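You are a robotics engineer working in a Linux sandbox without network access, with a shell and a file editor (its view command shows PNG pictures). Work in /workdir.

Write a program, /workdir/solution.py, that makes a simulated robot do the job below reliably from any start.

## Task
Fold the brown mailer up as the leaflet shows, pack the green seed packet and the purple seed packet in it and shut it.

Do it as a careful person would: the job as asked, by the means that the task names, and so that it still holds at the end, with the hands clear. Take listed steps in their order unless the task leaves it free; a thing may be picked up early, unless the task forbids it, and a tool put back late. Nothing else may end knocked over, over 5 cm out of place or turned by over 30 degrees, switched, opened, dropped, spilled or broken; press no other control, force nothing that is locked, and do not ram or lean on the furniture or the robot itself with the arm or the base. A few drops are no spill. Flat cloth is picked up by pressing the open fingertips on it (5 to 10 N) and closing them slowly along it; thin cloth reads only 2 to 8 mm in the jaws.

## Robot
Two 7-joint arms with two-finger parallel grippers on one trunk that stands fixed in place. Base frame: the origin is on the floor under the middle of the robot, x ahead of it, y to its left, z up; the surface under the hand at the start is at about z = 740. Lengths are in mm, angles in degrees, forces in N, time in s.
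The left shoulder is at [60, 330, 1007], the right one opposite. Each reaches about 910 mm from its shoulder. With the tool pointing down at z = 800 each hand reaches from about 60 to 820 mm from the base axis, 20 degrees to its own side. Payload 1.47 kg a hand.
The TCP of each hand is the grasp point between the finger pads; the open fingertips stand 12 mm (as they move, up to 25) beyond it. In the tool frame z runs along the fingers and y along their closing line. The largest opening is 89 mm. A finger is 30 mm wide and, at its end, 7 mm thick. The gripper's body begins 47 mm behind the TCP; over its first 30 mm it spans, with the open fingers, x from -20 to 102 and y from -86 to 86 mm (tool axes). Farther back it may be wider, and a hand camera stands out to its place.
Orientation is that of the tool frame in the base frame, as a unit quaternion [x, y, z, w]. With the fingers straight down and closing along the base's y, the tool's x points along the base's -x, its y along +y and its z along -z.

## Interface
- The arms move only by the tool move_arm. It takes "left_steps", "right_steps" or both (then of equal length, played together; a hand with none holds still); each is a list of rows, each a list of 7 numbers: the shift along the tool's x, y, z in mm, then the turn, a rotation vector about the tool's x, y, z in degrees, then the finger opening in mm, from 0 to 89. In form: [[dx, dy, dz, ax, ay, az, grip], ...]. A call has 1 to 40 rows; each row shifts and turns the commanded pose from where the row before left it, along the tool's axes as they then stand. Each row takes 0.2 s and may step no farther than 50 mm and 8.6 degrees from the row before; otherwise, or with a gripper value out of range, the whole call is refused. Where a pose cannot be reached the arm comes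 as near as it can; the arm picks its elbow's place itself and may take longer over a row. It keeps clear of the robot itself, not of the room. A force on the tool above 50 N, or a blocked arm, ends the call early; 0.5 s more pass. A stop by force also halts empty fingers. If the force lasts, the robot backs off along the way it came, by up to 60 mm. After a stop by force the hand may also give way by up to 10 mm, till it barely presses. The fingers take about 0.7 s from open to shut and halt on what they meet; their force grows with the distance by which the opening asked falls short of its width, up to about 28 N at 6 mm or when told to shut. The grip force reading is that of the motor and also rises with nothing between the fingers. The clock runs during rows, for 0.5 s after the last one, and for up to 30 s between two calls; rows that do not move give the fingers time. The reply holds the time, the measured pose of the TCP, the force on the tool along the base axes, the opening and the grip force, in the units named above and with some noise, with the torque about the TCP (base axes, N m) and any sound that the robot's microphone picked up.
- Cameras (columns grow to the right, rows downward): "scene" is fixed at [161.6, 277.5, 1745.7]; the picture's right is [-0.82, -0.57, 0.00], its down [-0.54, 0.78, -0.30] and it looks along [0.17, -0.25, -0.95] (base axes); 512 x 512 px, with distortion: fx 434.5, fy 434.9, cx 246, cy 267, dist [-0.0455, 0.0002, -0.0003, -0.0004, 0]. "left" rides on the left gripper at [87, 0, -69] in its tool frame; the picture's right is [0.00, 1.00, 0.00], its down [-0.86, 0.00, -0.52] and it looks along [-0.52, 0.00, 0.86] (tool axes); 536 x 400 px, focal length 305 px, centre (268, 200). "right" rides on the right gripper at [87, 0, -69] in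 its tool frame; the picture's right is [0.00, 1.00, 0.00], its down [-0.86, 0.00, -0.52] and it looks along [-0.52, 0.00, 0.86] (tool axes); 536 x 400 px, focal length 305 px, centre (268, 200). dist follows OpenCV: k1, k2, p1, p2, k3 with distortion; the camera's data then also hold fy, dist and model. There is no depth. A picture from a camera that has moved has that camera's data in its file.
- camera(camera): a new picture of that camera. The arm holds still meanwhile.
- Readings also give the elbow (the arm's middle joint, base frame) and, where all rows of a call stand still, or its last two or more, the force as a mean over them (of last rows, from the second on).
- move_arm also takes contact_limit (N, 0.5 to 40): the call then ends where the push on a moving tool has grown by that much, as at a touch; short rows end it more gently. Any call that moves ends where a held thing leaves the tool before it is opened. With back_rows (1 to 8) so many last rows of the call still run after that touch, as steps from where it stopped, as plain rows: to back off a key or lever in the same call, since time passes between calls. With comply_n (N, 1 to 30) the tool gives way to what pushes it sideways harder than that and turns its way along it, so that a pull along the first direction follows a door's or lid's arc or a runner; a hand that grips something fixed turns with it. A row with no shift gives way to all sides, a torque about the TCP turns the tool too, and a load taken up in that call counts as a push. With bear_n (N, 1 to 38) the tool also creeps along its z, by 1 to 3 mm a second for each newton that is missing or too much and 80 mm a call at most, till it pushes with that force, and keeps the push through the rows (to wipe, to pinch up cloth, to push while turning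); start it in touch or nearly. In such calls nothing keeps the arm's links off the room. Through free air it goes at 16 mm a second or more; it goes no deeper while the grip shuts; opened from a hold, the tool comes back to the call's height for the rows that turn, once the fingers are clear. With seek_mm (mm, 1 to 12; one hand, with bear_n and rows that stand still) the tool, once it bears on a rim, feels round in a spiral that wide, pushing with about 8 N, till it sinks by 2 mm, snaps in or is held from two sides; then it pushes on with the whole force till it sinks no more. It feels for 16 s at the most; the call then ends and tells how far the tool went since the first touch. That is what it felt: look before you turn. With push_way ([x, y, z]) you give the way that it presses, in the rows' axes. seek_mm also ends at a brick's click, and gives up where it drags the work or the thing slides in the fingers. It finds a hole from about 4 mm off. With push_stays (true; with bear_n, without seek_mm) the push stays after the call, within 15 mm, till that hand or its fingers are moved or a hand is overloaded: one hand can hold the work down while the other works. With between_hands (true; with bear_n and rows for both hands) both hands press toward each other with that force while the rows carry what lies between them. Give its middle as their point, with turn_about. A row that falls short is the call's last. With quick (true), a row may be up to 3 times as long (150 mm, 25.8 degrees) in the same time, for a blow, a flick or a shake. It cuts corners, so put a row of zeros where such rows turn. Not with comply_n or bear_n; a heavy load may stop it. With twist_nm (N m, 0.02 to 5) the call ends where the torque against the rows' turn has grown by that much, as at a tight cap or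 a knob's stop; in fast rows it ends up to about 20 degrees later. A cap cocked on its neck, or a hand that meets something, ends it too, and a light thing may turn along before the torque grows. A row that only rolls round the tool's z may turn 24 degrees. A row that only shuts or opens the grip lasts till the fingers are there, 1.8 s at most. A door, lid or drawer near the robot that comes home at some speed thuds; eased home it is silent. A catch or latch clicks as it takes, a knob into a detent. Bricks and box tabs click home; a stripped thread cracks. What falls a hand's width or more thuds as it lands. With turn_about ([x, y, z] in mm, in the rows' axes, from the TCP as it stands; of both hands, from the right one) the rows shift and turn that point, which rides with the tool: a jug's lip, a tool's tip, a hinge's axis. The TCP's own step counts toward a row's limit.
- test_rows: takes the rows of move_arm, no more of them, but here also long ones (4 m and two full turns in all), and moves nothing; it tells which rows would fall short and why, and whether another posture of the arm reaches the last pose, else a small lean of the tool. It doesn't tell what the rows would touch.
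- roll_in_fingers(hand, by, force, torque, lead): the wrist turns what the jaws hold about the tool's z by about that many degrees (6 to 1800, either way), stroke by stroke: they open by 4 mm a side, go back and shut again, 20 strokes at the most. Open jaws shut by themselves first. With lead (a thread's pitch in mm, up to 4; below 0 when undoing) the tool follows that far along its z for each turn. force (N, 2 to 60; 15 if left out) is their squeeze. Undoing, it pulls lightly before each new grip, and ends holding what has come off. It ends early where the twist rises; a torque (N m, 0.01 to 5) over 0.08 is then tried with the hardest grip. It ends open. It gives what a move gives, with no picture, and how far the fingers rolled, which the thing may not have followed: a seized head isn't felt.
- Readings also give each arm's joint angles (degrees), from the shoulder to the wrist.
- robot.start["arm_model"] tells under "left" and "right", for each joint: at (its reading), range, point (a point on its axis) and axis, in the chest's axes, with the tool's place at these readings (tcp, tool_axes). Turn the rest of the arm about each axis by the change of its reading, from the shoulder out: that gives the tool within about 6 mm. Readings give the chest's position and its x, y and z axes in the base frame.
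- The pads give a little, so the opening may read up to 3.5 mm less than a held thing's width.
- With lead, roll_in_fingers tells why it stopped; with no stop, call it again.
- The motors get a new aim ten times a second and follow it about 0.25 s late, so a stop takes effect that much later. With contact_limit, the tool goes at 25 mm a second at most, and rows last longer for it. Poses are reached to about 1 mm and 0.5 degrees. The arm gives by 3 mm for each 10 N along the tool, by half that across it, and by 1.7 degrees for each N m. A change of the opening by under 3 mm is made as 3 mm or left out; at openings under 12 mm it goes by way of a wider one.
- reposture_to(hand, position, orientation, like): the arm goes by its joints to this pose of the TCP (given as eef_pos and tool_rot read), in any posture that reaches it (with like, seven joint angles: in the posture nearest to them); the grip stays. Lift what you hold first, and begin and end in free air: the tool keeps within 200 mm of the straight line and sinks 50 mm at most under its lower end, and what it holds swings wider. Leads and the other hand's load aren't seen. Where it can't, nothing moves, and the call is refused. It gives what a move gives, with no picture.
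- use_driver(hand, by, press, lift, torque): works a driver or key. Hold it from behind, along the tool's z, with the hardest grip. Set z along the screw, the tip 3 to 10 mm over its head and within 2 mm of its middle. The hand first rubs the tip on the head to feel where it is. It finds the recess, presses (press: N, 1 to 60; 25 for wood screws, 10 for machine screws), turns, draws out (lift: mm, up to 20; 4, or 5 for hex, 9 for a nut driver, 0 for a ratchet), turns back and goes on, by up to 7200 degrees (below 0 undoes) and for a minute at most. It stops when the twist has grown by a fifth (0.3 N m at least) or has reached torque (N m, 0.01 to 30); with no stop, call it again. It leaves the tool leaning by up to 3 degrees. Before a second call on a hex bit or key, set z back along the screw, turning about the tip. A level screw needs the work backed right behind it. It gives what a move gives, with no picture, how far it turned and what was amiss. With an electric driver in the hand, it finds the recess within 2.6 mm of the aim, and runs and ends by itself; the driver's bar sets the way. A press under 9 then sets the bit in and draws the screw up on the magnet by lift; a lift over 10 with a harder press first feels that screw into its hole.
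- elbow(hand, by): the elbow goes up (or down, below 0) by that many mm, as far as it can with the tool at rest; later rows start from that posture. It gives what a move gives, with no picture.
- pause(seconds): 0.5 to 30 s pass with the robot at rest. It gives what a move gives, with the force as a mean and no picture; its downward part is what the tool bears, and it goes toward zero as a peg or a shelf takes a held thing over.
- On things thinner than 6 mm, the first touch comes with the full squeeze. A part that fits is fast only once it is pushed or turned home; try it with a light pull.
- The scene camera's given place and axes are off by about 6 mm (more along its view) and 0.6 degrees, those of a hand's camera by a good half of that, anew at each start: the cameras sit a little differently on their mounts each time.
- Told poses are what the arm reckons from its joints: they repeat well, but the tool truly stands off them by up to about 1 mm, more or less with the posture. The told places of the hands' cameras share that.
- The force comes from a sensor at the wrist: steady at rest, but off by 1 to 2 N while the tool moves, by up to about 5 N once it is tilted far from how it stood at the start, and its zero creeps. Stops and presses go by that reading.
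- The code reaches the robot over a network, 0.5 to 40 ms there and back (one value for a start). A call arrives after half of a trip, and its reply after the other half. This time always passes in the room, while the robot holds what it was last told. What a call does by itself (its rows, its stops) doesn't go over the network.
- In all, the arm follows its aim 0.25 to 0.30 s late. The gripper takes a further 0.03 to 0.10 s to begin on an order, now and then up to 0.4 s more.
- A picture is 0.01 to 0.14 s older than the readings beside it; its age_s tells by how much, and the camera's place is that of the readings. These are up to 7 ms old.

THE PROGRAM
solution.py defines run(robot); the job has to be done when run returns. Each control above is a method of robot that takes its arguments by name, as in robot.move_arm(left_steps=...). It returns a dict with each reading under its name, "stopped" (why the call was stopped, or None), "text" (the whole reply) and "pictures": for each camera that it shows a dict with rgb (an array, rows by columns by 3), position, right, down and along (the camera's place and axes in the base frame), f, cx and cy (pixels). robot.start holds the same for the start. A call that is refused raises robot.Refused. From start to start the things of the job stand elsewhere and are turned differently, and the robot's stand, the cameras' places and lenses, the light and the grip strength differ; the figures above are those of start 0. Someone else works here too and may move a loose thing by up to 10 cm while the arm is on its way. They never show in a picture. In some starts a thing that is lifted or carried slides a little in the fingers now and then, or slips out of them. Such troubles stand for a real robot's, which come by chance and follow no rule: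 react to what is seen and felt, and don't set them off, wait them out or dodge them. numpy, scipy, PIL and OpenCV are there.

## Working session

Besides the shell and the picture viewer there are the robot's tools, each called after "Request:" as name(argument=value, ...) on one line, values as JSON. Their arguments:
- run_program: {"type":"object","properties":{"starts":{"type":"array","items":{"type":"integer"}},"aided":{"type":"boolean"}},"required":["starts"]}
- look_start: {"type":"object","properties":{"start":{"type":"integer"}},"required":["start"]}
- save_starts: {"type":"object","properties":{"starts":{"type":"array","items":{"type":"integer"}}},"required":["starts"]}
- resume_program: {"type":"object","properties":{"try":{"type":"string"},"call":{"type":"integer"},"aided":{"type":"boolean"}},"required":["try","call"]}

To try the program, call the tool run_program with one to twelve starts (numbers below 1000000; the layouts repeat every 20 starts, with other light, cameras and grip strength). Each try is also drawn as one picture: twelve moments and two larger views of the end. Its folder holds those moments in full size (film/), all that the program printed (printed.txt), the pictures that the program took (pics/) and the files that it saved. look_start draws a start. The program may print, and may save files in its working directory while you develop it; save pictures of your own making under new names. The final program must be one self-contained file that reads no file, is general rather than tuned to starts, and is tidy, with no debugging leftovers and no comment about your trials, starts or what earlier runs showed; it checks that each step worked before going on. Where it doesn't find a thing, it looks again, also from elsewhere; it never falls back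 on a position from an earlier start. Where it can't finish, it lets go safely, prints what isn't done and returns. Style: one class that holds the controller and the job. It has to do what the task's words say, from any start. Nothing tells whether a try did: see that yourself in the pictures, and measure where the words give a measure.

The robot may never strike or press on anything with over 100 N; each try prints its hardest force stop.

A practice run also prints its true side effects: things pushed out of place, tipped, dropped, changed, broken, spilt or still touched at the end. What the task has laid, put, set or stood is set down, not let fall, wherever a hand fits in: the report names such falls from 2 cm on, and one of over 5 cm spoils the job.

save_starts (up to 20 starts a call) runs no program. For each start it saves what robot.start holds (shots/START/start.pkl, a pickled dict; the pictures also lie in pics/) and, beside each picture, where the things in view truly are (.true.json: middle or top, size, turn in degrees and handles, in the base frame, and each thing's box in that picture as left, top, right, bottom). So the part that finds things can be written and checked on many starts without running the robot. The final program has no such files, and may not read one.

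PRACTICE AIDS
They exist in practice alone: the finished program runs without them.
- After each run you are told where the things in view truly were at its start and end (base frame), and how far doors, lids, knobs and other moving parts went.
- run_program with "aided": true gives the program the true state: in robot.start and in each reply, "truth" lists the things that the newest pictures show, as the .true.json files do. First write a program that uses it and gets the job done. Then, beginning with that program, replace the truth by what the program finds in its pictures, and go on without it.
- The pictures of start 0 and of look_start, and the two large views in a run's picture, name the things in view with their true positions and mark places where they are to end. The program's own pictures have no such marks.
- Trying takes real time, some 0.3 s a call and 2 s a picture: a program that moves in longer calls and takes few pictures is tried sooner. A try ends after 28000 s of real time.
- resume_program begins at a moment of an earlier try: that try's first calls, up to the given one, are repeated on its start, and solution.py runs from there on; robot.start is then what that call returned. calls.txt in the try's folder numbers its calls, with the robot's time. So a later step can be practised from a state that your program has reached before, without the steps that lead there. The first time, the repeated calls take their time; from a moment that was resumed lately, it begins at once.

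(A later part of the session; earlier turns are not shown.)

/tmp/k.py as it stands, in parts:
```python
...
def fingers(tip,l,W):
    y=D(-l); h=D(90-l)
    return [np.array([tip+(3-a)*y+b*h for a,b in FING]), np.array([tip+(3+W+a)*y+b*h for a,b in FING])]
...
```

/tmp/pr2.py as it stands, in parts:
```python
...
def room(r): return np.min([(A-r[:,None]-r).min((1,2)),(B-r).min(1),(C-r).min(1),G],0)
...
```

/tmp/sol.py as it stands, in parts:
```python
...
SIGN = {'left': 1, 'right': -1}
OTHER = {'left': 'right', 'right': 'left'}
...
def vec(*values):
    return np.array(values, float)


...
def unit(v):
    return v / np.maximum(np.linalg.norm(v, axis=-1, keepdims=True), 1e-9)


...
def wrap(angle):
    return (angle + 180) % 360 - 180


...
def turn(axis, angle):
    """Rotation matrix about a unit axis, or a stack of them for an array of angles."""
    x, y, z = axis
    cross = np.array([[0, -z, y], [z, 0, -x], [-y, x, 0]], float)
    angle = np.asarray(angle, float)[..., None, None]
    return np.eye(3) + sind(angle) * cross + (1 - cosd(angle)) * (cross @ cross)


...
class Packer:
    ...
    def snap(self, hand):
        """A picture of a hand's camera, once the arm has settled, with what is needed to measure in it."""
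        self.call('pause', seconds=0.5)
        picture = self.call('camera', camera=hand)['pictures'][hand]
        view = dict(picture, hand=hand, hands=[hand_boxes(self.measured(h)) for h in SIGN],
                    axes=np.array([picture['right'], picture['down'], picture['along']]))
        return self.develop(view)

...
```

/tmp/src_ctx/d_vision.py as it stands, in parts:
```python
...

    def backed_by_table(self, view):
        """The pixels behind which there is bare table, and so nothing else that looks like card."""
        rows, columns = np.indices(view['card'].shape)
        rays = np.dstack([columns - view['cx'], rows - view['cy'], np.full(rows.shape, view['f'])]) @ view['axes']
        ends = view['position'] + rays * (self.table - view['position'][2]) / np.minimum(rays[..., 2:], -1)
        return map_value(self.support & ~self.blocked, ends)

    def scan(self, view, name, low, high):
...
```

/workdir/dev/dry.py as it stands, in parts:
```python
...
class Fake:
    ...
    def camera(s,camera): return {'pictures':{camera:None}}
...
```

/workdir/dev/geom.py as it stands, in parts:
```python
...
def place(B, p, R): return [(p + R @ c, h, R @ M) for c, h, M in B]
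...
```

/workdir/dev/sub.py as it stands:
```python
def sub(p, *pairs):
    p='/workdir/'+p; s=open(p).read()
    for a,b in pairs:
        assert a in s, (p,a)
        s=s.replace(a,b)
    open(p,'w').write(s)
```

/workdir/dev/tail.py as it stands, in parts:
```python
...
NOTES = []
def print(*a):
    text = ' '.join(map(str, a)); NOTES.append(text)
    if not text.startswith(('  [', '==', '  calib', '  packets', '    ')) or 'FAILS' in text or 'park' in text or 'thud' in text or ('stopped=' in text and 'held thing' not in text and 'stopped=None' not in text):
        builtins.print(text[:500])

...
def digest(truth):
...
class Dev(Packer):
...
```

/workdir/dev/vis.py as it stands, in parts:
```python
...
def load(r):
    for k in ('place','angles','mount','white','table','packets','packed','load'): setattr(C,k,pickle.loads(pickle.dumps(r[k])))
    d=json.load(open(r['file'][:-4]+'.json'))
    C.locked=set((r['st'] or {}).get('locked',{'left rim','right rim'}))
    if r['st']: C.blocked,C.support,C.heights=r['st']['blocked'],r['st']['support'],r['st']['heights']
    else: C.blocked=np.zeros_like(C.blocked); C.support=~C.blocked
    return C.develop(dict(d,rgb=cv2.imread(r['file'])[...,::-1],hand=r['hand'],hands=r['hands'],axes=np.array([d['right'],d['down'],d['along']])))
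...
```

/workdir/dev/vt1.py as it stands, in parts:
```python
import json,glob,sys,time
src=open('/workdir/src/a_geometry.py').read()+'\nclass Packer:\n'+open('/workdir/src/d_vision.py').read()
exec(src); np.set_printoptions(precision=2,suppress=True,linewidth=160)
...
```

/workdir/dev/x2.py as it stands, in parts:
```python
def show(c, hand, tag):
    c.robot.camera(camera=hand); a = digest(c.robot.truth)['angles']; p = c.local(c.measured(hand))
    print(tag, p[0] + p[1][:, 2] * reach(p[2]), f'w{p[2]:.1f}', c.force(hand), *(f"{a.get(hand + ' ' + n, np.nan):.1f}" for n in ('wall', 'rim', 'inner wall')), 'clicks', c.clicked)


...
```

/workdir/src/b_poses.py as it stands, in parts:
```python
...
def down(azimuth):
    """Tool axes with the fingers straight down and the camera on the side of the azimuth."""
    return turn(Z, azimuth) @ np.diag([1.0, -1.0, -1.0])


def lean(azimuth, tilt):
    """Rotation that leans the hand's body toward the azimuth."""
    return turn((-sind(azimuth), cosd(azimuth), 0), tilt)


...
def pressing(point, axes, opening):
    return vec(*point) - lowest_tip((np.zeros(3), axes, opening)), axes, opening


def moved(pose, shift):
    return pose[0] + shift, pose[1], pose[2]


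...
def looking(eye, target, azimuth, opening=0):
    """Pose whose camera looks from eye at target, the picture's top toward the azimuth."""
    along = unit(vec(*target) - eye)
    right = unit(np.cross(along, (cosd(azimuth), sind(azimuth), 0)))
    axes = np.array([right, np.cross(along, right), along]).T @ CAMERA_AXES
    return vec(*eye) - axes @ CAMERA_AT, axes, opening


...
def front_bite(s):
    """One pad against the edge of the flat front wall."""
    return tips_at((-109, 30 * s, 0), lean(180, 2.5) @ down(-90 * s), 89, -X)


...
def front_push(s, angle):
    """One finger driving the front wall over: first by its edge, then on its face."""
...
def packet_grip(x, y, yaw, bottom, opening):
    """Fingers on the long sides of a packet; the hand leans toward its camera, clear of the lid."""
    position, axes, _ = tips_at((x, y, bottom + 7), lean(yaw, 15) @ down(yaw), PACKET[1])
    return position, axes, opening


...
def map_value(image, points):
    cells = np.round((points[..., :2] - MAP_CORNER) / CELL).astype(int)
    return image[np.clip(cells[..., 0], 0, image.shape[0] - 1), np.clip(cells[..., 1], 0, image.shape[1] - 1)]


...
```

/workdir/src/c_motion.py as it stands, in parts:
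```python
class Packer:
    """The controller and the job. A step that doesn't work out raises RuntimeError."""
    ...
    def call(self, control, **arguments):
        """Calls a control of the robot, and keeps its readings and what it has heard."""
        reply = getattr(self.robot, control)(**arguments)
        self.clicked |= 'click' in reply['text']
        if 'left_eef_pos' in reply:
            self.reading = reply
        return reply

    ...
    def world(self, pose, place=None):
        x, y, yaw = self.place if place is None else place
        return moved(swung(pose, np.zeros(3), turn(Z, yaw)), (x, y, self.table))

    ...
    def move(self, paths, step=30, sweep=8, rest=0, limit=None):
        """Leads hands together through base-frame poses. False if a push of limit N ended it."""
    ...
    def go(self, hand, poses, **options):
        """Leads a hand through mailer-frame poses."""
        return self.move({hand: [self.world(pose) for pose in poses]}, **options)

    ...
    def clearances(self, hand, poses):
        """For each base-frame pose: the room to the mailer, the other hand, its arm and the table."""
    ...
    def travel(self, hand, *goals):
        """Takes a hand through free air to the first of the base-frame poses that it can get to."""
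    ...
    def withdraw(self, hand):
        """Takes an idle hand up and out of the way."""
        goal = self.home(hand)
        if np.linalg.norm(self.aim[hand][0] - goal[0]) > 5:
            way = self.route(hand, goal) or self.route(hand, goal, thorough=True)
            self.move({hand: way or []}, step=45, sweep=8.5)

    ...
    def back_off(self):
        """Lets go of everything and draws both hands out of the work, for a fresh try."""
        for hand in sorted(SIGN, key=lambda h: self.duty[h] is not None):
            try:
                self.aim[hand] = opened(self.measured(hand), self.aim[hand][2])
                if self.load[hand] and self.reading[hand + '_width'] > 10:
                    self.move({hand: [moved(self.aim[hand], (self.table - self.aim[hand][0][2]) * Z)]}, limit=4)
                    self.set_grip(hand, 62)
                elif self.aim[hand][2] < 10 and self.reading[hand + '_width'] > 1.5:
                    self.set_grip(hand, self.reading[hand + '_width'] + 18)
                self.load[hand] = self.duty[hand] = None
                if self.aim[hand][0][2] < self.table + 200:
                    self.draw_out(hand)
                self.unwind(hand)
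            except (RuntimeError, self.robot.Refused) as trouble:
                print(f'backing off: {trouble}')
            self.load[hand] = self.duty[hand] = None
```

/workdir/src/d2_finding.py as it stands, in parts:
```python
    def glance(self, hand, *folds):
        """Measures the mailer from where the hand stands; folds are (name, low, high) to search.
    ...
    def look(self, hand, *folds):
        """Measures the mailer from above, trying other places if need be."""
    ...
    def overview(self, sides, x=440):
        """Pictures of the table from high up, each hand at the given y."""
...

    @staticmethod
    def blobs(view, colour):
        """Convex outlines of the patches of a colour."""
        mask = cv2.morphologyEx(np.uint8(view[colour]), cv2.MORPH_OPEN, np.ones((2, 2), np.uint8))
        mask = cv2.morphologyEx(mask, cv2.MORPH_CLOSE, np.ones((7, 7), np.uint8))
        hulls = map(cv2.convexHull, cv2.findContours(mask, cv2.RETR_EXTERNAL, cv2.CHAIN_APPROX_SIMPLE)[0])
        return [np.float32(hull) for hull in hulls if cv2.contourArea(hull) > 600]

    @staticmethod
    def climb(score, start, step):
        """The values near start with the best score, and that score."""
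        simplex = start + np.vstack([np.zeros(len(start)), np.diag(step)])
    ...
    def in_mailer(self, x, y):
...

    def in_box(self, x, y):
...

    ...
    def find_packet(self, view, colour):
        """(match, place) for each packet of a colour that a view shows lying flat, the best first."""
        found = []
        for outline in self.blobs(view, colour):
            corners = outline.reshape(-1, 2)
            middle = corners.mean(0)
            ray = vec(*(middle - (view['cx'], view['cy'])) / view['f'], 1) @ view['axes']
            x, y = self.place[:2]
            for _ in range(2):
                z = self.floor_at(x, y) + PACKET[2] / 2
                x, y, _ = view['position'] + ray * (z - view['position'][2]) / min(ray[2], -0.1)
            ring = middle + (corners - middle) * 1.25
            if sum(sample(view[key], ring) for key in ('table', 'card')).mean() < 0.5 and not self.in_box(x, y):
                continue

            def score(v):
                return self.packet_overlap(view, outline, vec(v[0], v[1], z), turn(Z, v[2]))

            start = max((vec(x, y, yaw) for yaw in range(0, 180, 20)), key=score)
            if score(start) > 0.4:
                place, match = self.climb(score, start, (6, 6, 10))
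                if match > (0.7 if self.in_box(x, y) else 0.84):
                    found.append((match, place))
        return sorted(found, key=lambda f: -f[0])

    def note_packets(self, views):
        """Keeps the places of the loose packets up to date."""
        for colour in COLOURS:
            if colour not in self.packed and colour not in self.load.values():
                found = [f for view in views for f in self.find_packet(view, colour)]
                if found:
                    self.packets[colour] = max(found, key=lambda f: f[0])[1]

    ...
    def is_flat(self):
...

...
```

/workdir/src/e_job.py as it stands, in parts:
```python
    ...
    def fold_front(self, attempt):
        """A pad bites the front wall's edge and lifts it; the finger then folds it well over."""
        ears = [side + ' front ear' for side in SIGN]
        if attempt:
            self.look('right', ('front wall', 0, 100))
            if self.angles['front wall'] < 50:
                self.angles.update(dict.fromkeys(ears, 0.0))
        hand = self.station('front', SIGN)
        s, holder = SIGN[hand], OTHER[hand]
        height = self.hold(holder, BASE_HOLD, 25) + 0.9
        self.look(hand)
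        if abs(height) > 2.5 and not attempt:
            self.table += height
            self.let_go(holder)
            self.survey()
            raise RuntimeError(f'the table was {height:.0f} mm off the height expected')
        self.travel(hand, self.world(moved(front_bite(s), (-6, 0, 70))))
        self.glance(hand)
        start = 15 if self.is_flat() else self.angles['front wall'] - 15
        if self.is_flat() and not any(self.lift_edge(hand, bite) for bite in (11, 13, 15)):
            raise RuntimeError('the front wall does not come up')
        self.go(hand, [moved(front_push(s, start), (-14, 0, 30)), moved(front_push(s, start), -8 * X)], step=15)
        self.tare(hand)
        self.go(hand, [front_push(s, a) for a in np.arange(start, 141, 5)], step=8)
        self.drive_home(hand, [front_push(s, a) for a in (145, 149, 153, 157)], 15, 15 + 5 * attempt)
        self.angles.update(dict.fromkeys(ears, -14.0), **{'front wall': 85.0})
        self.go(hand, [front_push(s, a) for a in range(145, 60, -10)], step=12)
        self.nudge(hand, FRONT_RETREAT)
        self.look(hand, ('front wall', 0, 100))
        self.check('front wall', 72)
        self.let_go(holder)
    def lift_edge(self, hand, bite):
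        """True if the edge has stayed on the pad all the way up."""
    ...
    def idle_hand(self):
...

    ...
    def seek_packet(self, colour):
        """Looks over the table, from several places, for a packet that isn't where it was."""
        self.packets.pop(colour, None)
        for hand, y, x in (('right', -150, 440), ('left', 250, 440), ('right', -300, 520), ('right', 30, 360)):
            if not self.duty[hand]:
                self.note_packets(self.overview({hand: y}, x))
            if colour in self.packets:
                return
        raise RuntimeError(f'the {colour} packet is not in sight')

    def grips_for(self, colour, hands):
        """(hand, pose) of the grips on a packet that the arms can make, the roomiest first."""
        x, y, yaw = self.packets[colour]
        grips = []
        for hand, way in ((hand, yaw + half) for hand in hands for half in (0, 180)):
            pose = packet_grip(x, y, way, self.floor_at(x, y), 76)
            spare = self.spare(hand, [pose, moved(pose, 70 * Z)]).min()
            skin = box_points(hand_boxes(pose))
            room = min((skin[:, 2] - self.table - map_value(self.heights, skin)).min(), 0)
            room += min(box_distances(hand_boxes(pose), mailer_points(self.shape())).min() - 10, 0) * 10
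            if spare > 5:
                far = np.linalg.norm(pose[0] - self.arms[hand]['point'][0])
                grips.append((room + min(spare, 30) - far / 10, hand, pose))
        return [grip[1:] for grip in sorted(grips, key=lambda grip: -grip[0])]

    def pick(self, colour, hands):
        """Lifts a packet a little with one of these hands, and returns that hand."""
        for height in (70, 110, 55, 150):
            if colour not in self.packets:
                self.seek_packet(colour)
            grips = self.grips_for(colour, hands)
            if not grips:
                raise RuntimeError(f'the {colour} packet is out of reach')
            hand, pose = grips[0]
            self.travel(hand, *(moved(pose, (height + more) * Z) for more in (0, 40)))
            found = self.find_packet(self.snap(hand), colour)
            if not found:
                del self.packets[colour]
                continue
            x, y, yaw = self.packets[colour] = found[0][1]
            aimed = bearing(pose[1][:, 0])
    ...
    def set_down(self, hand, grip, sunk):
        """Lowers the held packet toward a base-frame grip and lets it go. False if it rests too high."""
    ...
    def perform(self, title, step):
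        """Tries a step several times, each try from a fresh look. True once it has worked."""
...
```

```bash
cd /workdir; grep -B8 -A14 "fingers missed" runs/079_start238/notes.txt | cut -c1-200; grep -B14 -A14 "4 degrees" runs/079_start229/notes.txt | cut -c1-200; grep -h "held at" runs/079*/notes.txt | awk '{printf "%s ", $5}'
```

```text
  [448] l sees q=0.83 at [537.1  -5.8  30.1] err [ 1.1 -0.8  0.1] 
  [476] drag_tab_down: stopped=None heard: click 
  [488] l sees q=0.90 at [536.9  -6.8  29.9] err [ 0.9 -0.8 -0.1] 
  [501] l sees q=0.88 at [536.5  -6.6  29.8] err [ 0.5 -0.6 -0.2] 
== 7 pack the green packet call 502 t=831 cpu=35
  [502] bring [536.5  -6.6  29.8] -> [550.  25.  50.] by ['right']
  [517] l sees q=0.79 at [548.   24.3  50. ] err [-0.  -0.7 -0. ] 
  [526] l sees q=0.77 at [547.7  24.2  50.1] err [ 0.7 -0.8  0.1] 
pack the green packet: the fingers missed the green packet
     pick:1841 < pack:1924 [533]
  [543] l sees q=0.77 at [547.6  24.3  50.1] err [ 0.6 -0.7  0.1] 
  [547] l sees q=0.77 at [547.3  24.1  50. ] err [ 0.3 -0.9  0. ] 
  [558] in hand [-1.2  3.5] [(400.0, -79.0, 749.0, -77.0, 0), (552.0, -143.0, 749.0, 211.0, 0)]
  [561] l FAILS q=0.00 at [547.3  24.1  50. ] err [ 0.3 -0.9  0. ] 
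  [565] in hand [0.7 3.1] [(672.0, -83.0, 777.0, 50.0, 0), (552.0, -143.0, 749.0, 211.0, 0)]
  [569] r sees q=0.60 at [548.7  22.9  50.3] err [ 1.7 -2.1  0.3] 
  [571] in hand [0.6 2.7] [(538.0, 14.0, 831.0, 50.0, 0), (552.0, -143.0, 749.0, 211.0, 0)]
  [580] r sees q=0.77 at [547.7  24.7  49.8] err [-0.3 -0.3 -0.2] 
== 8 pack the purple packet call 584 t=948 cpu=40
  [584] bring [547.7  24.7  49.8] -> [535.  55.  60.] by ['right']
  [588] r sees q=0.69 at [547.   24.8  50. ] err [-1.  -0.2 -0. ] 
  [603] l sees q=0.74 at [534.6  54.4  60.2] err [ 0.6 -0.6  0.2] 
  [613] l sees q=0.78 at [534.   54.3  60.1] err [ 0.  -0.7  0.1] 
== 0 find the mailer call 0 t=0 cpu=1
  calibrated table 740.0 [-3.7 -0.7 -9.8  0.3 -0.3 -0. ] [ 2.   1.5  2.   0.1  0.2 -0. ] q=0.87 at [309.3 131.   11.6] err [ 1.3  1.  -0.4] 
  packets {'green': array([ 330.4, -198.2,   11.3]), 'purple': array([489. , -76.3,  78.8])} white {'left': array([0.9, 0.9, 1. ]), 'right': array([0.9, 0.9, 1. ])}
== 1 fold the front wall up call 40 t=58 cpu=4
  [40] bring [309.3 131.   11.6] -> [325. 130.  10.] by ['left', 'right']
  [45] l sees q=0.80 at [309.7 130.5  11.9] err [ 1.7  0.5 -0.1] 
  [49] held at height 0.0
  [57] held at height -0.4
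  [71] l sees q=0.98 at [321.1 130.5  10.9] err [ 1.1  0.5 -0.1] 
  [75] l sees q=0.86 at [320.  129.3  10.6] err [ 0.  -0.7 -0.4] 
  [80] held at height -0.4
  [85] r sees q=0.96 at [320.8 129.2  10.8] err [ 0.8 -0.8 -0.2] 
  [89] r sees q=0.90 at [316.4 131.6  10.7] err [-3.6  1.6 -0.3] 
  [114] r sees q=0.80 at [328.2 130.7  10.8] err [ 0.2 -1.3 -0.2] FW=4/23 RFE=-12/0 LFE=-14/0
fold the front wall up: the front wall stands at 4 degrees only
     check:1546 < fold_front:1579 [114]
  [122] r sees q=0.92 at [326.1 129.5  10.9] err [-0.9 -2.5 -0.1] RFE=-11/0 FW=29/23 LFE=-14/0
  [128] l sees q=0.71 at [326.  132.3  10.5] err [-1.   0.3 -0.5] 
  [134] held at height -0.4
  [138] r sees q=0.96 at [327.5 131.1  10.7] err [ 0.5 -0.9 -0.3] 
  [142] r sees q=0.89 at [323.2 133.5  10.6] err [-3.8  1.5 -0.4] 
  [170] r sees q=0.97 at [330.  132.2  10.5] err [-0.  -0.8 -0.5] FW=88/87
== 2 fold the back wall up call 175 t=267 cpu=10
  [181] l sees q=0.96 at [329.3 133.   10.5] err [1.3 0.  0.5] FW=87/87 BW=0/0
  [181] bring [329.3 133.   10.5] -> [355. 130.  10.] by ['right']
  [185] r sees q=0.69 at [327.9 132.2  10.4] err [-0.1 -0.8  0.4] 
  [202] l sees q=0.97 at [358.9 131.3  10. ] err [0.9 0.3 0. ] 
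  [219] r sees q=0.96 at [361.2 128.2  10.1] err [ 0.2 -1.8  0.1] 
  [228] held at height -1.6
-0.7 -1.7 -1.5 -2.3 -0.4 -1.7 -0.4 -1.5 0.0 -0.4 -0.4 -0.4 -1.6 -0.9 -1.8 0.0 0.0 -0.2 -1.6 -0.7 -2.9 -0.2 -0.2 -0.5 -2.0 -1.4 -1.8 -0.2 -0.2 -0.2 0.1 -0.6 -1.7 -1.0 -2.3 
```

```bash
cd /workdir; grep -E "^(8[6-9]|9[0-9]|10[0-9]|11[0-3]|14[3-9]|15[0-9]|16[0-9]) " runs/079_start229/log.txt | cut -c1-170; for r in runs/07[6-9]*; do grep -A12 "== 1 " $r/notes.txt | grep -B1 "FW=" | head -1 | sed 's/.*err//' ; done | tr '\n' ' '
```

```text
87 122s travel<fold_front l [359.4 136.7 761.5] w89.2 F[-4.3  1.3 24.4] | r [257.   86.5 823.7] w88.9 F[0.1 0.1 0.1]  
88 123s snap<snap<glance<glance<fold_front l [359.4 136.7 761.5] w89.2 F[-4.3  1.3 24.2] | r [257.   86.5 823.9] w88.9 F[0.1 0.  0.2]  
90 125s lift_edge<<genexpr> l [359.4 136.7 761.5] w89.2 F[-4.5  1.3 24.3] | r [252.   88.6 759.2] w88.9 F[0.  0.  0.1]  
91 126s lift_edge l [359.4 136.6 761.5] w89.2 F[-4.5  1.1 24.5] | r [252.6  88.7 754.2] w88.9 F[ 0.5 -0.1  1.9]  
92 127s lift_edge l [359.5 136.6 761.5] w89.2 F[-4.3  1.3 24.3] | r [257.2  89.4 754. ] w88.9 F[-1.2  0.7  2.8]  
93 128s lift_edge l [359.5 136.6 761.5] w89.2 F[-4.1  1.4 24.3] | r [260.2  90.  754.1] w88.9 F[-0.4 -0.5  1.3]  
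94 129s lift_edge l [359.5 136.6 761.5] w89.2 F[-4.1  1.2 24. ] | r [260.5  90.4 754. ] w88.9 F[-2.5 -1.4  2.8]  
95 130s lift_edge l [359.5 136.6 761.5] w89.2 F[-4.   1.3 24. ] | r [260.6  90.4 753.9] w88.9 F[-5.7 -0.8  2. ]  
96 130s lift_edge l [360.  136.8 761.6] w89.2 F[-3.5  1.2 23.7] | r [261.3  90.3 753.8] w89.2 F[-8.2 -2.4  3. ]  
97 131s lift_edge l [360.7 136.9 761.6] w89.2 F[-2.4  1.2 22.9] | r [262.   90.4 753.7] w89.2 F[-9.5 -3.3  4. ]  
98 132s lift_edge l [362.3 136.9 761.5] w89.2 F[-0.3  1.3 23.6] | r [264.2  90.5 753.6] w89.2 F[-8.8 -3.6  2.6]  
99 133s lift_edge l [362.5 137.  761.5] w89.2 F[ 0.1  1.1 23.5] | r [264.5  90.5 753.5] w89.2 F[-11.4  -3.7   2.9]  
100 134s lift_edge<<genexpr> l [364.3 137.5 761.3] w89.2 F[ 3.   1.5 21.9] | r [285.   94.3 807.5] w89.2 F[-5.6 -2.7  2.5]  
101 135s lift_edge l [364.3 137.5 761.3] w89.2 F[ 2.8  1.3 22. ] | r [251.   88.2 807. ] w88.9 F[0.3 0.1 0. ]  
102 137s fold_front l [364.2 137.5 761.3] w89.6 F[ 2.8  1.6 21.9] | r [228.4  83.9 774.7] w50.0 F[-0.1  0.2  0. ]  
103 143s fold_front l [365.  138.2 761.2] w89.6 F[ 3.9  2.5 21. ] | r [306.  129.2 800.6] w23.4 F[ 0.1  0.3 -0.1]  
104 144s drive_home<fold_front l [364.9 138.2 761.2] w89.6 F[ 3.9  2.8 21. ] | r [308.2 129.1 797.7] w23.4 F[ 0.1  0.4 -0.2]  
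105 144s drive_home<fold_front l [364.9 138.2 761.2] w89.6 F[ 3.9  2.3 21.2] | r [310.2 130.  794.5] w23.4 F[0.1 0.4 0. ]  
106 145s drive_home<fold_front l [364.9 138.2 761.2] w89.6 F[ 3.8  2.4 20.9] | r [312.  130.5 792.6] w23.4 F[-0.1  0.5  0. ]  
107 146s drive_home<fold_front l [364.8 138.2 761.2] w89.6 F[ 3.6  2.4 20.7] | r [313.2 130.6 789.5] w23.4 F[-0.1  0.3  0.1]  
108 162s drive_home<fold_front l [364.3 137.9 761. ] w89.6 F[ 3.3  1.7 21.1] | r [313.4 130.2 789.5] w23.4 F[ 0.   0.4 -0.2]  
109 164s fold_front l [364.3 137.9 761. ] w89.9 F[ 3.   1.7 21. ] | r [266.7  94.1 814.9] w49.7 F[ 0.1  0.5 -0.1]  
110 165s fold_front l [364.2 137.9 761. ] w89.9 F[ 2.9  2.  21. ] | r [232.9  87.6 858.7] w49.7 F[ 0.1  0.5 -0.2]  
112 170s travel<look<fold_front l [364.1 137.8 761. ] w89.9 F[ 2.3  1.6 20.9] | r [291.8  69.7 975.6] w0.0 F[ 0.1  0.5 -0.2]  
113 171s snap<snap<glance<glance<look l [364.1 137.8 761. ] w89.9 F[ 2.5  1.5 20.8] | r [291.8  69.5 975.5] w0.0 F[ 0.1  0.6 -0.2]  
143 208s lift_edge<<genexpr> l [364.3 136.6 761.4] w89.2 F[-3.3  0.4 25.7] | r [258.4  90.6 759.1] w88.9 F[-0.1 -0.1 -0.2]  
144 209s lift_edge l [364.3 136.6 761.4] w89.2 F[-3.2  0.2 25.8] | r [259.4  90.7 754.3] w88.9 F[ 0.7 -0.3  1.8]  
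145 210s lift_edge l [364.3 136.6 761.4] w89.2 F[-3.2  0.4 25.6] | r [263.5  92.3 754. ] w88.9 F[-1.8 -0.7  3. ]  
146 211s lift_edge l [364.3 136.6 761.4] w89.2 F[-3.2  0.3 25.5] | r [266.2  92.1 754.3] w88.9 F[-0.9 -0.1  0.9]  
147 212s lift_edge l [364.3 136.6 761.4] w89.2 F[-3.3  0.5 25.6] | r [268.2  92.9 754.1] w88.9 F[-1.5 -0.1  2.3]  
148 213s lift_edge l [364.3 136.6 761.4] w89.2 F[-2.9  0.1 25.6] | r [270.2  92.9 754. ] w88.9 F[-1.6  0.2  2.6]  
149 213s lift_edge l [364.3 136.6 761.4] w89.2 F[-3.1  0.4 25.2] | r [272.7  92.9 754.3] w88.9 F[-1.2 -0.2  0.2]  
150 214s lift_edge l [364.4 136.5 761.4] w89.2 F[-2.6  0.2 25.4] | r [272.8  93.1 754.1] w88.9 F[-3.8 -1.9  2.6]  
151 215s lift_edge l [364.4 136.6 761.4] w89.2 F[-2.7  0.5 25.3] | r [273.   93.2 754.1] w88.9 F[-6.3 -2.9  2.4]  
152 216s lift_edge l [364.6 136.6 761.4] w89.2 F[-2.3  0.5 25. ] | r [273.3  93.4 754.2] w89.2 F[-9.3 -3.2  3.2]  
153 216s lift_edge l [365.2 136.8 761.4] w89.2 F[-1.5  0.3 24.6] | r [274.   93.  754.3] w89.2 F[-10.1  -3.8   3.8]  
154 217s lift_edge l [366.2 137.3 761.5] w89.2 F[-0.3  0.7 24.1] | r [275.   93.3 754.4] w89.2 F[-11.2  -4.8   4.4]  
155 218s lift_edge l [366.9 137.4 761.6] w89.2 F[ 1.2  0.8 21. ] | r [275.7  93.9 754.5] w89.2 F[-11.4  -4.4   4.4]  
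156 219s lift_edge<<genexpr> l [366.9 137.4 762.3] w89.2 F[ 0.8  1.2 23.8] | r [298.6  98.4 806.9] w88.9 F[-2.3 -1.4 -1.2]  
157 221s lift_edge l [366.7 137.2 761.6] w89.2 F[ 0.7  1.  21.4] | r [262.3  91.8 808.3] w88.9 F[ 0.   0.1 -0.4]  
158 223s fold_front l [366.6 137.2 761.6] w89.2 F[ 0.8  0.6 21.5] | r [235.2  86.3 774.6] w50.0 F[-0.2  0.5  0. ]  
159 229s fold_front l [366.6 137.2 761.6] w89.2 F[ 1.1  0.8 20.9] | r [312.3 131.9 802.8] w23.4 F[-1.1 -0.8  2.9]  
160 229s drive_home<fold_front l [366.6 137.2 761.5] w89.2 F[ 0.9  0.6 21.3] | r [314.6 132.6 800.7] w24.1 F[-2.6 -1.8  5.1]  
161 230s drive_home<fold_front l [366.6 137.2 761.5] w89.2 F[ 1.1  0.9 21.2] | r [316.1 132.6 798.9] w24.1 F[-3.4 -2.9  7.3]  
162 231s drive_home<fold_front l [366.6 137.2 761.5] w89.2 F[ 1.2  0.8 21.3] | r [316.9 132.8 796.2] w24.5 F[-4.6 -4.2  8.8]  
163 232s drive_home<fold_front l [366.6 137.3 761.5] w89.2 F[ 1.2  1.1 20.9] | r [317.9 133.1 794.7] w24.5 F[-5.9 -5.7 10.8]  
164 252s drive_home<fold_front l [366.7 137.3 761.5] w89.2 F[ 1.4  1.1 21.2] | r [318.7 133.5 793.6] w24.5 F[-4.3 -3.5  8. ]  
165 255s fold_front l [366.7 137.3 761.5] w89.2 F[ 0.9  0.8 21.4] | r [273.7  96.  814.1] w49.7 F[ 0.   0.5 -0.4]  
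166 256s fold_front l [366.7 137.3 761.5] w89.2 F[ 0.9  0.8 21.2] | r [239.2  89.8 859.9] w49.7 F[ 0.   0.5 -0.5]  
168 261s travel<look<fold_front l [366.7 137.3 761.5] w89.2 F[ 1.2  1.2 21.5] | r [299.6  71.7 975.8] w0.0 F[-0.1  0.4 -0.6]  
169 262s snap<snap<glance<glance<look l [366.7 137.3 761.5] w89.2 F[ 1.1  1.  21.2] | r [299.5  71.7 975.5] w0.0 F[ 0.   0.4 -0.5]  
 [ 1.   1.4 -0.3]   [-0.8 -2.8 -0. ]   [-2.   1.7 -0.5]   [-0.6  1.1 -0.7]   [-0.1  1.4 -0.7]   [-0.5  1.2  0.5]   [-1.2  0.2 -0.6]   [ 0.2 -2.2 -0.1]   [-0.5  0.3 -0.1]   [-1.4  2.5 -0.2]   [-0.6 -0.5 -0. ]   [-1.6  1.7 -0.6]   [-0.1  1.9  0.4]   [-0.6 -0.1  0.2]   [-0.3  0.1 -0.1]   [0.3 2.5 0.4]   [-2.3 -1.2 -0.6]   [-1.2  1.4  0.3]   [-0.8 -0.2 -0.2]   [ 0.6  1.6 -0.3]   [-3.6  1.6 -0.3]   [-0.7 -0.5 -0.3]   [-0.  -0.1 -0.7]  
```

```bash
cd /workdir; cat > /tmp/ed.py <<'EOF'
exec(open('/workdir/dev/sub.py').read())
sub('src/e_job.py',
('''        self.travel(hand, self.world(moved(front_bite(s), (-6, 0, 70))))
        self.glance(hand)
        start = 15 if self.is_flat() else self.angles['front wall'] - 15
        if self.is_flat() and not any(self.lift_edge(hand, bite) for bite in (11, 13, 15)):
            raise RuntimeError('the front wall does not come up')
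        self.go(hand, [moved(front_push(s, start), (-14, 0, 30)), moved(front_push(s, start), -8 * X)], step=15)
''','''        start = self.angles['front wall'] - 15
        if self.is_flat():
            self.travel(hand, self.world(moved(front_bite(s), (-6, 0, 70))))
            if not any(self.lift_edge(hand, bite) for bite in (11, 13, 15)):
                raise RuntimeError('the front wall does not come up')
            start, self.angles['front wall'] = 15, 22.0
            self.look(hand)
        self.travel(hand, self.world(moved(front_push(s, start), (-14, 0, 30))))
        self.go(hand, [moved(front_push(s, start), -8 * X)], step=15)
'''),
('''        self.packets.pop(colour, None)
        for hand, y, x in (('right', -150, 440), ('left', 250, 440), ('right', -300, 520), ('right', 30, 360)):
            if not self.duty[hand]:
                self.note_packets(self.overview({hand: y}, x))
            if colour in self.packets:
                return
        raise RuntimeError(f'the {colour} packet is not in sight')
''','''        self.packets.pop(colour, None)
        patches = []
        for hand, y, x in (('right', -150, 440), ('left', 250, 440), ('right', -300, 520), ('right', 30, 360)):
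            views = self.overview({hand: y}, x)
            self.note_packets(views)
            if colour in self.packets:
                return
            patches += [patch for view in views for patch in self.find_patches(view, colour)]
        if not patches:
            raise RuntimeError(f'the {colour} packet is not in sight')
        self.free_packet(colour, max(patches, key=lambda patch: patch[2])[0])

    def free_packet(self, colour, spot):
        """Drags a fallen packet by its top until it lies flat, with room for the fingers."""
        self.packets.pop(colour, None)
        for _ in range(8):
            hand = min(SIGN, key=lambda h: np.linalg.norm(spot - self.arms[h]['point'][0][:2]))
            eye = vec(*spot, self.table + 380)
            self.withdraw(OTHER[hand])
            self.travel(hand, *(looking(eye, eye - Z, azimuth, 89) for azimuth in (0, 45, -45, 90, -90)))
            view = self.snap(hand)
            patches = self.find_patches(view, colour)
            if not patches:
                break
            spot, across, _ = max(patches, key=lambda patch: patch[2])
            flat, (u, v) = self.find_packet(view, colour), self.in_mailer(*spot)
            inside = abs(u) < 52 and abs(v) < 78
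            if flat and not (inside and abs(v) > 12):
                self.packets[colour] = flat[0][1]
                return
            way = self.place[:2] - spot if inside else 25 * unit(spot - self.place[:2])
            if across is not None:
                way = 25 * across * np.sign(across @ way)
            azimuths = self.place[2] + 180 + vec(0, 30, -30, 60, -60, *([] if inside else [120, -120, 180]))
            tip = vec(*spot + 3 * unit(way), self.table + 100)
            self.travel(*self.first_able([pressing(tip, lean(a, 15) @ down(a), 0) for a in azimuths]))
        raise RuntimeError(f'the {colour} packet does not lie free')
'''))
EOF
grep -n "def overview" -A12 src/d2_finding.py | head -5; python - <<'EOF'
import json,glob
d=json.load(open(glob.glob('/workdir/shots/10/pics/*scene*.true.json')[0])); print([ (t['name'],t.get('size')) for t in d['things'] if 'packet' in t['name']])
EOF
```

```text
48:    def overview(self, sides, x=440):
49-        """Pictures of the table from high up, each hand at the given y."""
50-        views = []
51-        for hand, y in sides.items():
52-            eye = vec(x, y, self.table + 450)
[('seed packet', [52.0, 80.0, 18.0]), ('seed packet', [52.0, 80.0, 18.0])]
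```

```bash
cd /workdir; cat > /tmp/ed.py <<'EOF'
exec(open('/workdir/dev/sub.py').read())
sub('src/e_job.py',
('''        self.travel(hand, self.world(moved(front_bite(s), (-6, 0, 70))))
        self.glance(hand)
        start = 15 if self.is_flat() else self.angles['front wall'] - 15
        if self.is_flat() and not any(self.lift_edge(hand, bite) for bite in (11, 13, 15)):
            raise RuntimeError('the front wall does not come up')
        self.go(hand, [moved(front_push(s, start), (-14, 0, 30)), moved(front_push(s, start), -8 * X)], step=15)
''','''        start = self.angles['front wall'] - 15
        if self.is_flat():
            self.travel(hand, self.world(moved(front_bite(s), (-6, 0, 70))))
            if not any(self.lift_edge(hand, bite) for bite in (11, 13, 15)):
                raise RuntimeError('the front wall does not come up')
            start, self.angles['front wall'] = 15, 22.0
            self.look(hand)
        self.travel(hand, self.world(moved(front_push(s, start), (-14, 0, 30))))
        self.go(hand, [moved(front_push(s, start), -8 * X)], step=15)
'''),
('''        self.packets.pop(colour, None)
        for hand, y, x in (('right', -150, 440), ('left', 250, 440), ('right', -300, 520), ('right', 30, 360)):
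            if not self.duty[hand]:
                self.note_packets(self.overview({hand: y}, x))
            if colour in self.packets:
                return
        raise RuntimeError(f'the {colour} packet is not in sight')
''','''        self.packets.pop(colour, None)
        patches = []
        for hand, y, x in (('right', -150, 440), ('left', 250, 440), ('right', -300, 520), ('right', 30, 360)):
            self.withdraw(OTHER[hand])
            views = self.overview({hand: y}, x)
            self.note_packets(views)
            if colour in self.packets:
                return
            patches += [patch for view in views for patch in self.find_patches(view, colour)]
        if not patches:
            raise RuntimeError(f'the {colour} packet is not in sight')
        self.free_packet(colour, max(patches, key=lambda patch: patch[1].prod())[0])

    def free_packet(self, colour, spot):
        """Drags a fallen packet by its top until it lies flat, with room for the fingers beside it."""
        self.packets.pop(colour, None)
        for _ in range(8):
            hand = min(SIGN, key=lambda h: np.linalg.norm(spot[:2] - self.arms[h]['point'][0][:2]))
            eye = vec(*spot[:2], self.table + 360)
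            self.withdraw(OTHER[hand])
            self.travel(hand, *(looking(eye, eye - Z, azimuth, 89) for azimuth in (0, 45, -45, 90, -90)))
            view = self.snap(hand)
            patches, flat = self.find_patches(view, colour), self.find_packet(view, colour)
            if not patches:
                break
            spot, size = max(patches, key=lambda patch: patch[1].prod())
            u, v = np.abs(self.in_mailer(*spot[:2]))
            inside = u < 50 and v < 76
            if flat and not (inside and v > 12):
                self.packets[colour] = flat[0][1]
                return
            way = (self.place - spot if inside else spot - self.place) * (1, 1, 0)
            if size.min() < 36:
                across = turn(Z, spot[2]) @ Y
                way = 30 * across * np.sign(across @ way)
            self.drag(hand, vec(*spot[:2], self.table) + 3 * unit(way), min(30, np.linalg.norm(way)) * unit(way))
        raise RuntimeError(f'the {colour} packet does not lie free')

    def drag(self, hand, point, shift):
        """Shut fingers come down on what lies over a point of the table, and draw it along."""
        azimuths = self.place[2] + vec(180, 150, 210, 120, 240, 60, 300, 0)
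        poses = [pressing(point + 66 * Z, lean(azimuth, 15) @ down(azimuth), 0) for azimuth in azimuths]
        self.travel(hand, *(moved(pose, 35 * Z) for pose, room in zip(poses, self.clearances(hand, poses))
                            if room[0] > 0 and room[2] > 0))
        if not self.move({hand: [moved(self.aim[hand], -90 * Z)]}, step=10, limit=3):
            pose = moved(self.aim[hand], -1.5 * Z)
            self.move({hand: [pose, moved(pose, shift)]}, step=5)
        self.move({hand: [moved(self.aim[hand], (self.table + 130 - self.aim[hand][0][2]) * Z)]}, step=20)
'''),
('''        if attempt:
            self.look(self.idle_hand())
        if colour not in self.packets:
            self.seek_packet(colour)
        hands =''','''        if attempt:
            self.look(self.idle_hand())
        if colour not in self.packets:
            self.seek_packet(colour)
        if self.in_box(*self.packets[colour][:2]):
            self.free_packet(colour, self.packets[colour])
        hands ='''))
sub('src/c_motion.py',
('''                self.load[hand] = self.duty[hand] = None
                if self.aim''','''                self.packets.pop(self.load[hand], None)
                self.load[hand] = self.duty[hand] = None
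                if self.aim'''))
sub('src/d_vision.py',
('''    def backed_by_table(self, view):
        """The pixels behind which there is bare table, and so nothing else that looks like card."""
        rows, columns = np.indices(view['card'].shape)
        rays = np.dstack([columns - view['cx'], rows - view['cy'], np.full(rows.shape, view['f'])]) @ view['axes']
        ends = view['position'] + rays * (self.table - view['position'][2]) / np.minimum(rays[..., 2:], -1)
        return map_value(self.support & ~self.blocked, ends)
''','''    @staticmethod
    def on_level(view, pixels, height):
        """The base-frame points at a height that these pixels show."""
        rays = (pixels - (view['cx'], view['cy'])) @ view['axes'][:2] + view['f'] * view['axes'][2]
        return view['position'] + rays * (height - view['position'][2]) / np.minimum(rays[..., 2:], -1)

    def backed_by_table(self, view):
        """The pixels behind which there is bare table, and so nothing else that looks like card."""
        pixels = np.dstack(np.indices(view['card'].shape)[::-1])
        return map_value(self.support & ~self.blocked, self.on_level(view, pixels, self.table))
'''))
sub('src/d2_finding.py',
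('''            ray = vec(*(middle - (view['cx'], view['cy'])) / view['f'], 1) @ view['axes']
''',''),
('''                x, y, _ = view['position'] + ray * (z - view['position'][2]) / min(ray[2], -0.1)
''','''                x, y, _ = self.on_level(view, middle, z)
'''),
('''    def note_packets(self, views):''','''    def find_patches(self, view, colour):
        """(place, size) of each patch of a colour over the free table that may be a packet, however it lies."""
        found = []
        for outline in self.blobs(view, colour):
            corners = self.on_level(view, outline.reshape(-1, 2), self.table + 35)
            (x, y), size, yaw = cv2.minAreaRect(np.float32(corners[:, :2]))
            if 40 < max(size) < 115 and map_value(self.support & ~self.blocked, vec(x, y)):
                found.append((vec(x, y, yaw + 90 * (size[0] < size[1])), vec(*size)))
        return found

    def note_packets(self, views):'''))
EOF
python /tmp/ed.py; cat > dev/x8.py <<'EOF'

def truths(c):
    for cam in ('scene', 'right'):
        c.robot.camera(camera=cam); t = digest(c.robot.truth)
        if t['packets']:
            break
    return ' '.join(f"[{vec(*c.in_mailer(*p[:2]), p[2] - 740)} y{wrap(2 * (p[3] - c.place[2])) / 2:.0f} t{p[4]}]" for p in t['packets'] if np.abs(c.in_mailer(*p[:2])).max() < 260)

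def exp(c, vs=(90, 75, 60, 45), yaw=0):
    global print
    loud = print
    print = lambda *a: (NOTES.append(' '.join(map(str, a))), None if str(a[0]).startswith(('  [', '    ')) else builtins.print(*a))
    lay_in, drag = Packer.lay_in, Packer.drag
    def dragging(c, hand, point, shift):
        drag(c, hand, point, shift)
        print(f'  drag {c.robot.n} {hand} at {c.in_mailer(*point[:2])} by {(turn(Z, -c.place[2]) @ shift)[:2]} ->', truths(c))
    Dev.drag = dragging
    for v in vs:
        def faulty(c, hand):
            Dev.lay_in = lay_in
            s = SIGN[hand]
            c.travel(hand, c.world(packet_grip(-6, (v + 40) * s, 180 + yaw, 82, 44)))
            c.go(hand, [packet_grip(-6, (v + 15) * s, 180 + yaw, 82, 44), packet_grip(-6, (v - 10) * s, 180 + yaw, 82, 66)], step=25)
            c.call('pause', seconds=1)
            print(f'DROP {v} call {c.robot.n}:', truths(c))
            raise RuntimeError('injected')
        Dev.lay_in = faulty
        c.fails = -99
        if not Packer.perform(c, 'pack', c.pack):
            print('NOT RECOVERED', truths(c)); return
        print(f'packed {c.robot.n}', truths(c))
        colour = c.packed.pop()
        c.pick(colour, ['right'])
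        c.move({'right': [moved(c.aim['right'], 60 * Z)]})
        c.travel('right', c.world(packet_grip(0, -190, 180, 28, 44)))
        c.set_down('right', moved(c.aim['right'], -28 * Z), 0)
        c.packets[colour] = vec(*c.aim['right'][0][:2], c.place[2])
EOF
python - <<'EOF'
import pickle
for k in (7,8): print(pickle.load(open(f'/workdir/runs/079_start230/state{k}.pkl','rb'))['n'])
EOF
```

```text
466
521
```

```bash
cd /workdir; python dev/mk3.py 079_start230 466 x8 "vs=(95,85,75,65,55,45,35)"
```

```text
(no output)
```

Request:
resume_program(try="079_start230", call=466, aided=true)

```text
start 230: the program ran to its end; ended at 937 s after 137 calls; force stops 0; side effects: seed green is still touched; picture: runs/080_start230/film.png
truly, at the start (base frame, mm): brown mailer middle [436.0, 16.0, 741.0], turned -103.0 degrees; seed packet middle [452.0, -254.0, 749.0], turned 145.0 degrees; brown mailer inside top [440.0, 15.0, 743.0], turned -103.0 degrees; seed packet middle [622.0, -222.0, 749.0], turned 75.0 degrees; drive brush middle [536.0, -373.0, 769.0], turned -90.0 degrees; short brush middle [520.0, -441.0, 769.0], turned -90.0 degrees; roller rest middle [520.0, -406.0, 747.0], turned -90.0 degrees; bearing keeper middle [409.0, -556.0, 758.0], turned 0.0 degrees; brown mailer front wall middle [359.0, 34.0, 741.0], turned to 0.0 degrees (shut 90.0, open 0.0); brown mailer right inner wall middle [396.0, -155.0, 741.0], turned to -0.0 degrees (shut 90.0, open 0.0); brown mailer left front ear middle [382.0, 128.0, 741.0], turned to -0.0 degrees (shut 90.0, open 0.0); bearing keeper middle [357.0, -556.0, 758.0], turned 0.0 degrees; brown mailer left outer wall middle [461.0, 122.0, 741.0], turned to -0.0 degrees (shut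 90.0, open 0.0); brown mailer left wall top middle [468.0, 155.0, 741.0], turned to -0.0 degrees (shut 90.0, open 0.0); brown mailer right wall top middle [403.0, -123.0, 741.0], turned to -0.0 degrees (shut 90.0, open 0.0); brown mailer right front ear middle [338.0, -60.0, 741.0], turned to -0.0 degrees (shut 90.0, open 0.0)
truly, at the end (base frame, mm): brown mailer middle [493.0, 71.0, 741.0], turned -30.0 degrees; seed packet middle [490.0, 71.0, 752.0], turned 150.0 degrees; brown mailer inside top [495.0, 75.0, 743.0], turned -30.0 degrees; seed packet middle [622.0, -222.0, 749.0], turned 75.0 degrees; brown mailer back wall middle [518.0, 114.0, 772.0], turned to 89.6 degrees (shut 90.0, open 0.0); brown mailer front wall middle [469.0, 29.0, 772.0], turned to 89.9 degrees (shut 90.0, open 0.0); brown mailer left inner wall middle [432.0, 107.0, 772.0], turned to 85.7 degrees (shut 90.0, open 0.0); brown mailer right inner wall middle [555.0, 35.0, 772.0], turned to 86.5 degrees (shut 90.0, open 0.0); brown mailer left outer wall middle [425.0, 111.0, 772.0], turned to 89.6 degrees (shut 90.0, open 0.0); brown mailer left wall top middle [428.0, 109.0, 802.0], turned to 93.6 degrees (shut 90.0, open 0.0); brown mailer right back ear middle [572.0, 58.0, 771.0], turned to 89.4 degrees (shut 90.0, open 0.0); brown mailer right outer wall middle [561.0, 32.0, 772.0], turned to 89.5 degrees (shut 90.0, open 0.0); brown mailer right wall top middle [558.0, 33.0, 802.0], turned to 92.8 degrees (shut 90.0, open 0.0); brown mailer right front ear middle [544.0, 10.0, 770.0], turned to 89.4 degrees (shut 90.0, open 0.0); brown mailer lid middle [518.0, 114.0, 850.0], turned to 0.8 degrees (shut 90.0, open 0.0); brown mailer left lid wing middle [441.0, 158.0, 850.0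], turned to 0.9 degrees (shut 90.0, open 0.0)
truly, parts that move: brown mailer front wall turns from 90 (shut) to 0 (open) degrees: 0 at the start, 0 to 147.1 on the way, 89.9 at the end; brown mailer right inner wall turns from 90 (shut) to 0 (open) degrees: -0 at the start, -0 to 110.2 on the way, 86.5 at the end; brown mailer left front ear turns from 90 (shut) to 0 (open) degrees: -0 at the start, -28.3 to 163.6 on the way, 89.4 at the end; brown mailer left outer wall turns from 90 (shut) to 0 (open) degrees: -0 at the start, -0 to 90.5 on the way, 89.6 at the end; brown mailer left wall top turns from 90 (shut) to 0 (open) degrees: -0 at the start, -0 to 99.7 on the way, 93.6 at the end; brown mailer right wall top turns from 90 (shut) to 0 (open) degrees: -0 at the start, -0.8 to 99.1 on the way, 92.8 at the end; brown mailer right front ear turns from 90 (shut) to 0 (open) degrees: -0 at the start, -28.3 to 162.1 on the way, 89.4 at the end; brown mailer right outer wall turns from 90 (shut) to 0 (open) degrees: -0 at the start, -1.1 to 90.5 on the way, 89.5 at the end
== 7 exp call 466 t=0 cpu=1
DROP 95 call 495: [[  -6.9 -106.5    9. ] y-3 t0] [[ -33.6 -229.5    9. ] y-45 t0]
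pack: injected
packed 578 [[-0.7  1.6 12. ] y0 t0] [[-188.2 -259.4    9. ] y-75 t0]
Traceback (most recent call last):
  File "solution.py", line 2370, in job
    if not self.perform(title, step):
           ~~~~~~~~~~~~^^^^^^^^^^^^^
  File "solution.py", line 2439, in <lambda>
    c.perform = lambda title, step: step(0)
                                    ~~~~^^^
  File "solution.py", line 2437, in step
    exp(c, **{'vs': (95, 85, 75, 65, 55, 45, 35)})
    ~~~^^^^^^^^^^^^^^^^^^^^^^^^^^^^^^^^^^^^^^^^^^^
  File "solution.py", line 2425, in exp
    c.pick(colour, ['right'])
    ~~~~~~^^^^^^^^^^^^^^^^^^^
  File "solution.py", line 1900, in pick
    self.seated = self.seat_in_hand(hand)
                  ~~~~~~~~~~~~~~~~~^^^^^^
  File "solution.py", line 2349, in seat_in_hand
    r = super().seat_in_hand(hand)
  File "solution.py", line 1911, in seat_in_hand
    raise RuntimeError('the packet is no longer in the fingers')
RuntimeError: the packet is no longer in the fingers
```

```bash
cd /workdir; tail -8 runs/080_start230/log.txt | cut -c1-200; ls runs/080_start230/pics | tail -4; python - <<'EOF'
import glob,cv2,numpy as np
f=sorted(glob.glob('/workdir/runs/080_start230/pics/*.png'))[-2:]
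cv2.imwrite('/tmp/m.png',np.hstack([cv2.imread(x) for x in f]))
EOF
```

```text
592 926s travel<pick<exp l [ 331.3  419.4 1069.4] w0.0 F[-0.2 -0.6 -0.6] | r [485.8  62.8 881.9] w76.3 F[-0.1  0.4  0.9]  
593 927s snap<snap<pick<exp<step l [ 331.3  419.4 1069.4] w0.0 F[-0.4 -0.5 -0.6] | r [485.6  62.7 881.9] w76.3 F[-0.2  0.3  0.9]  
596 930s travel<pick<exp l [ 331.3  419.4 1069.4] w0.0 F[-0.4 -0.5 -0.5] | r [497.4  87.1 866.1] w76.3 F[0.1 0.3 0.7]  
597 931s snap<snap<pick<exp<step l [ 331.3  419.3 1069.4] w0.0 F[-0.4 -0.6 -0.5] | r [497.4  87.  866.1] w76.3 F[0.1 0.5 0.4]  
599 933s pick<exp<step l [ 331.3  419.3 1069.4] w0.0 F[-0.4 -0.5 -0.5] | r [494.7  77.8 802. ] w76.3 F[0.5 0.2 1.3]  
600 934s pick<exp<step l [ 331.3  419.4 1069.4] w0.0 F[-0.3 -0.6 -0.5] | r [494.3  77.7 771.5] w76.3 F[0.3 0.5 1.1]  
601 936s set_grip<pick<exp l [ 331.3  419.3 1069.4] w0.0 F[-0.3 -0.6 -0.6] | r [494.3  77.8 771.7] w51.5 F[0.2 0.4 1.2]  
602 937s snap<snap<seat_in_hand<seat_in_hand<pick l [ 331.3  419.3 1069.4] w0.0 F[-0.3 -0.6 -0.6] | r [494.3  77.8 771.7] w51.5 F[0.1 0.4 1.2]  
653_right.json
653_right.png
658_right.json
658_right.png
```

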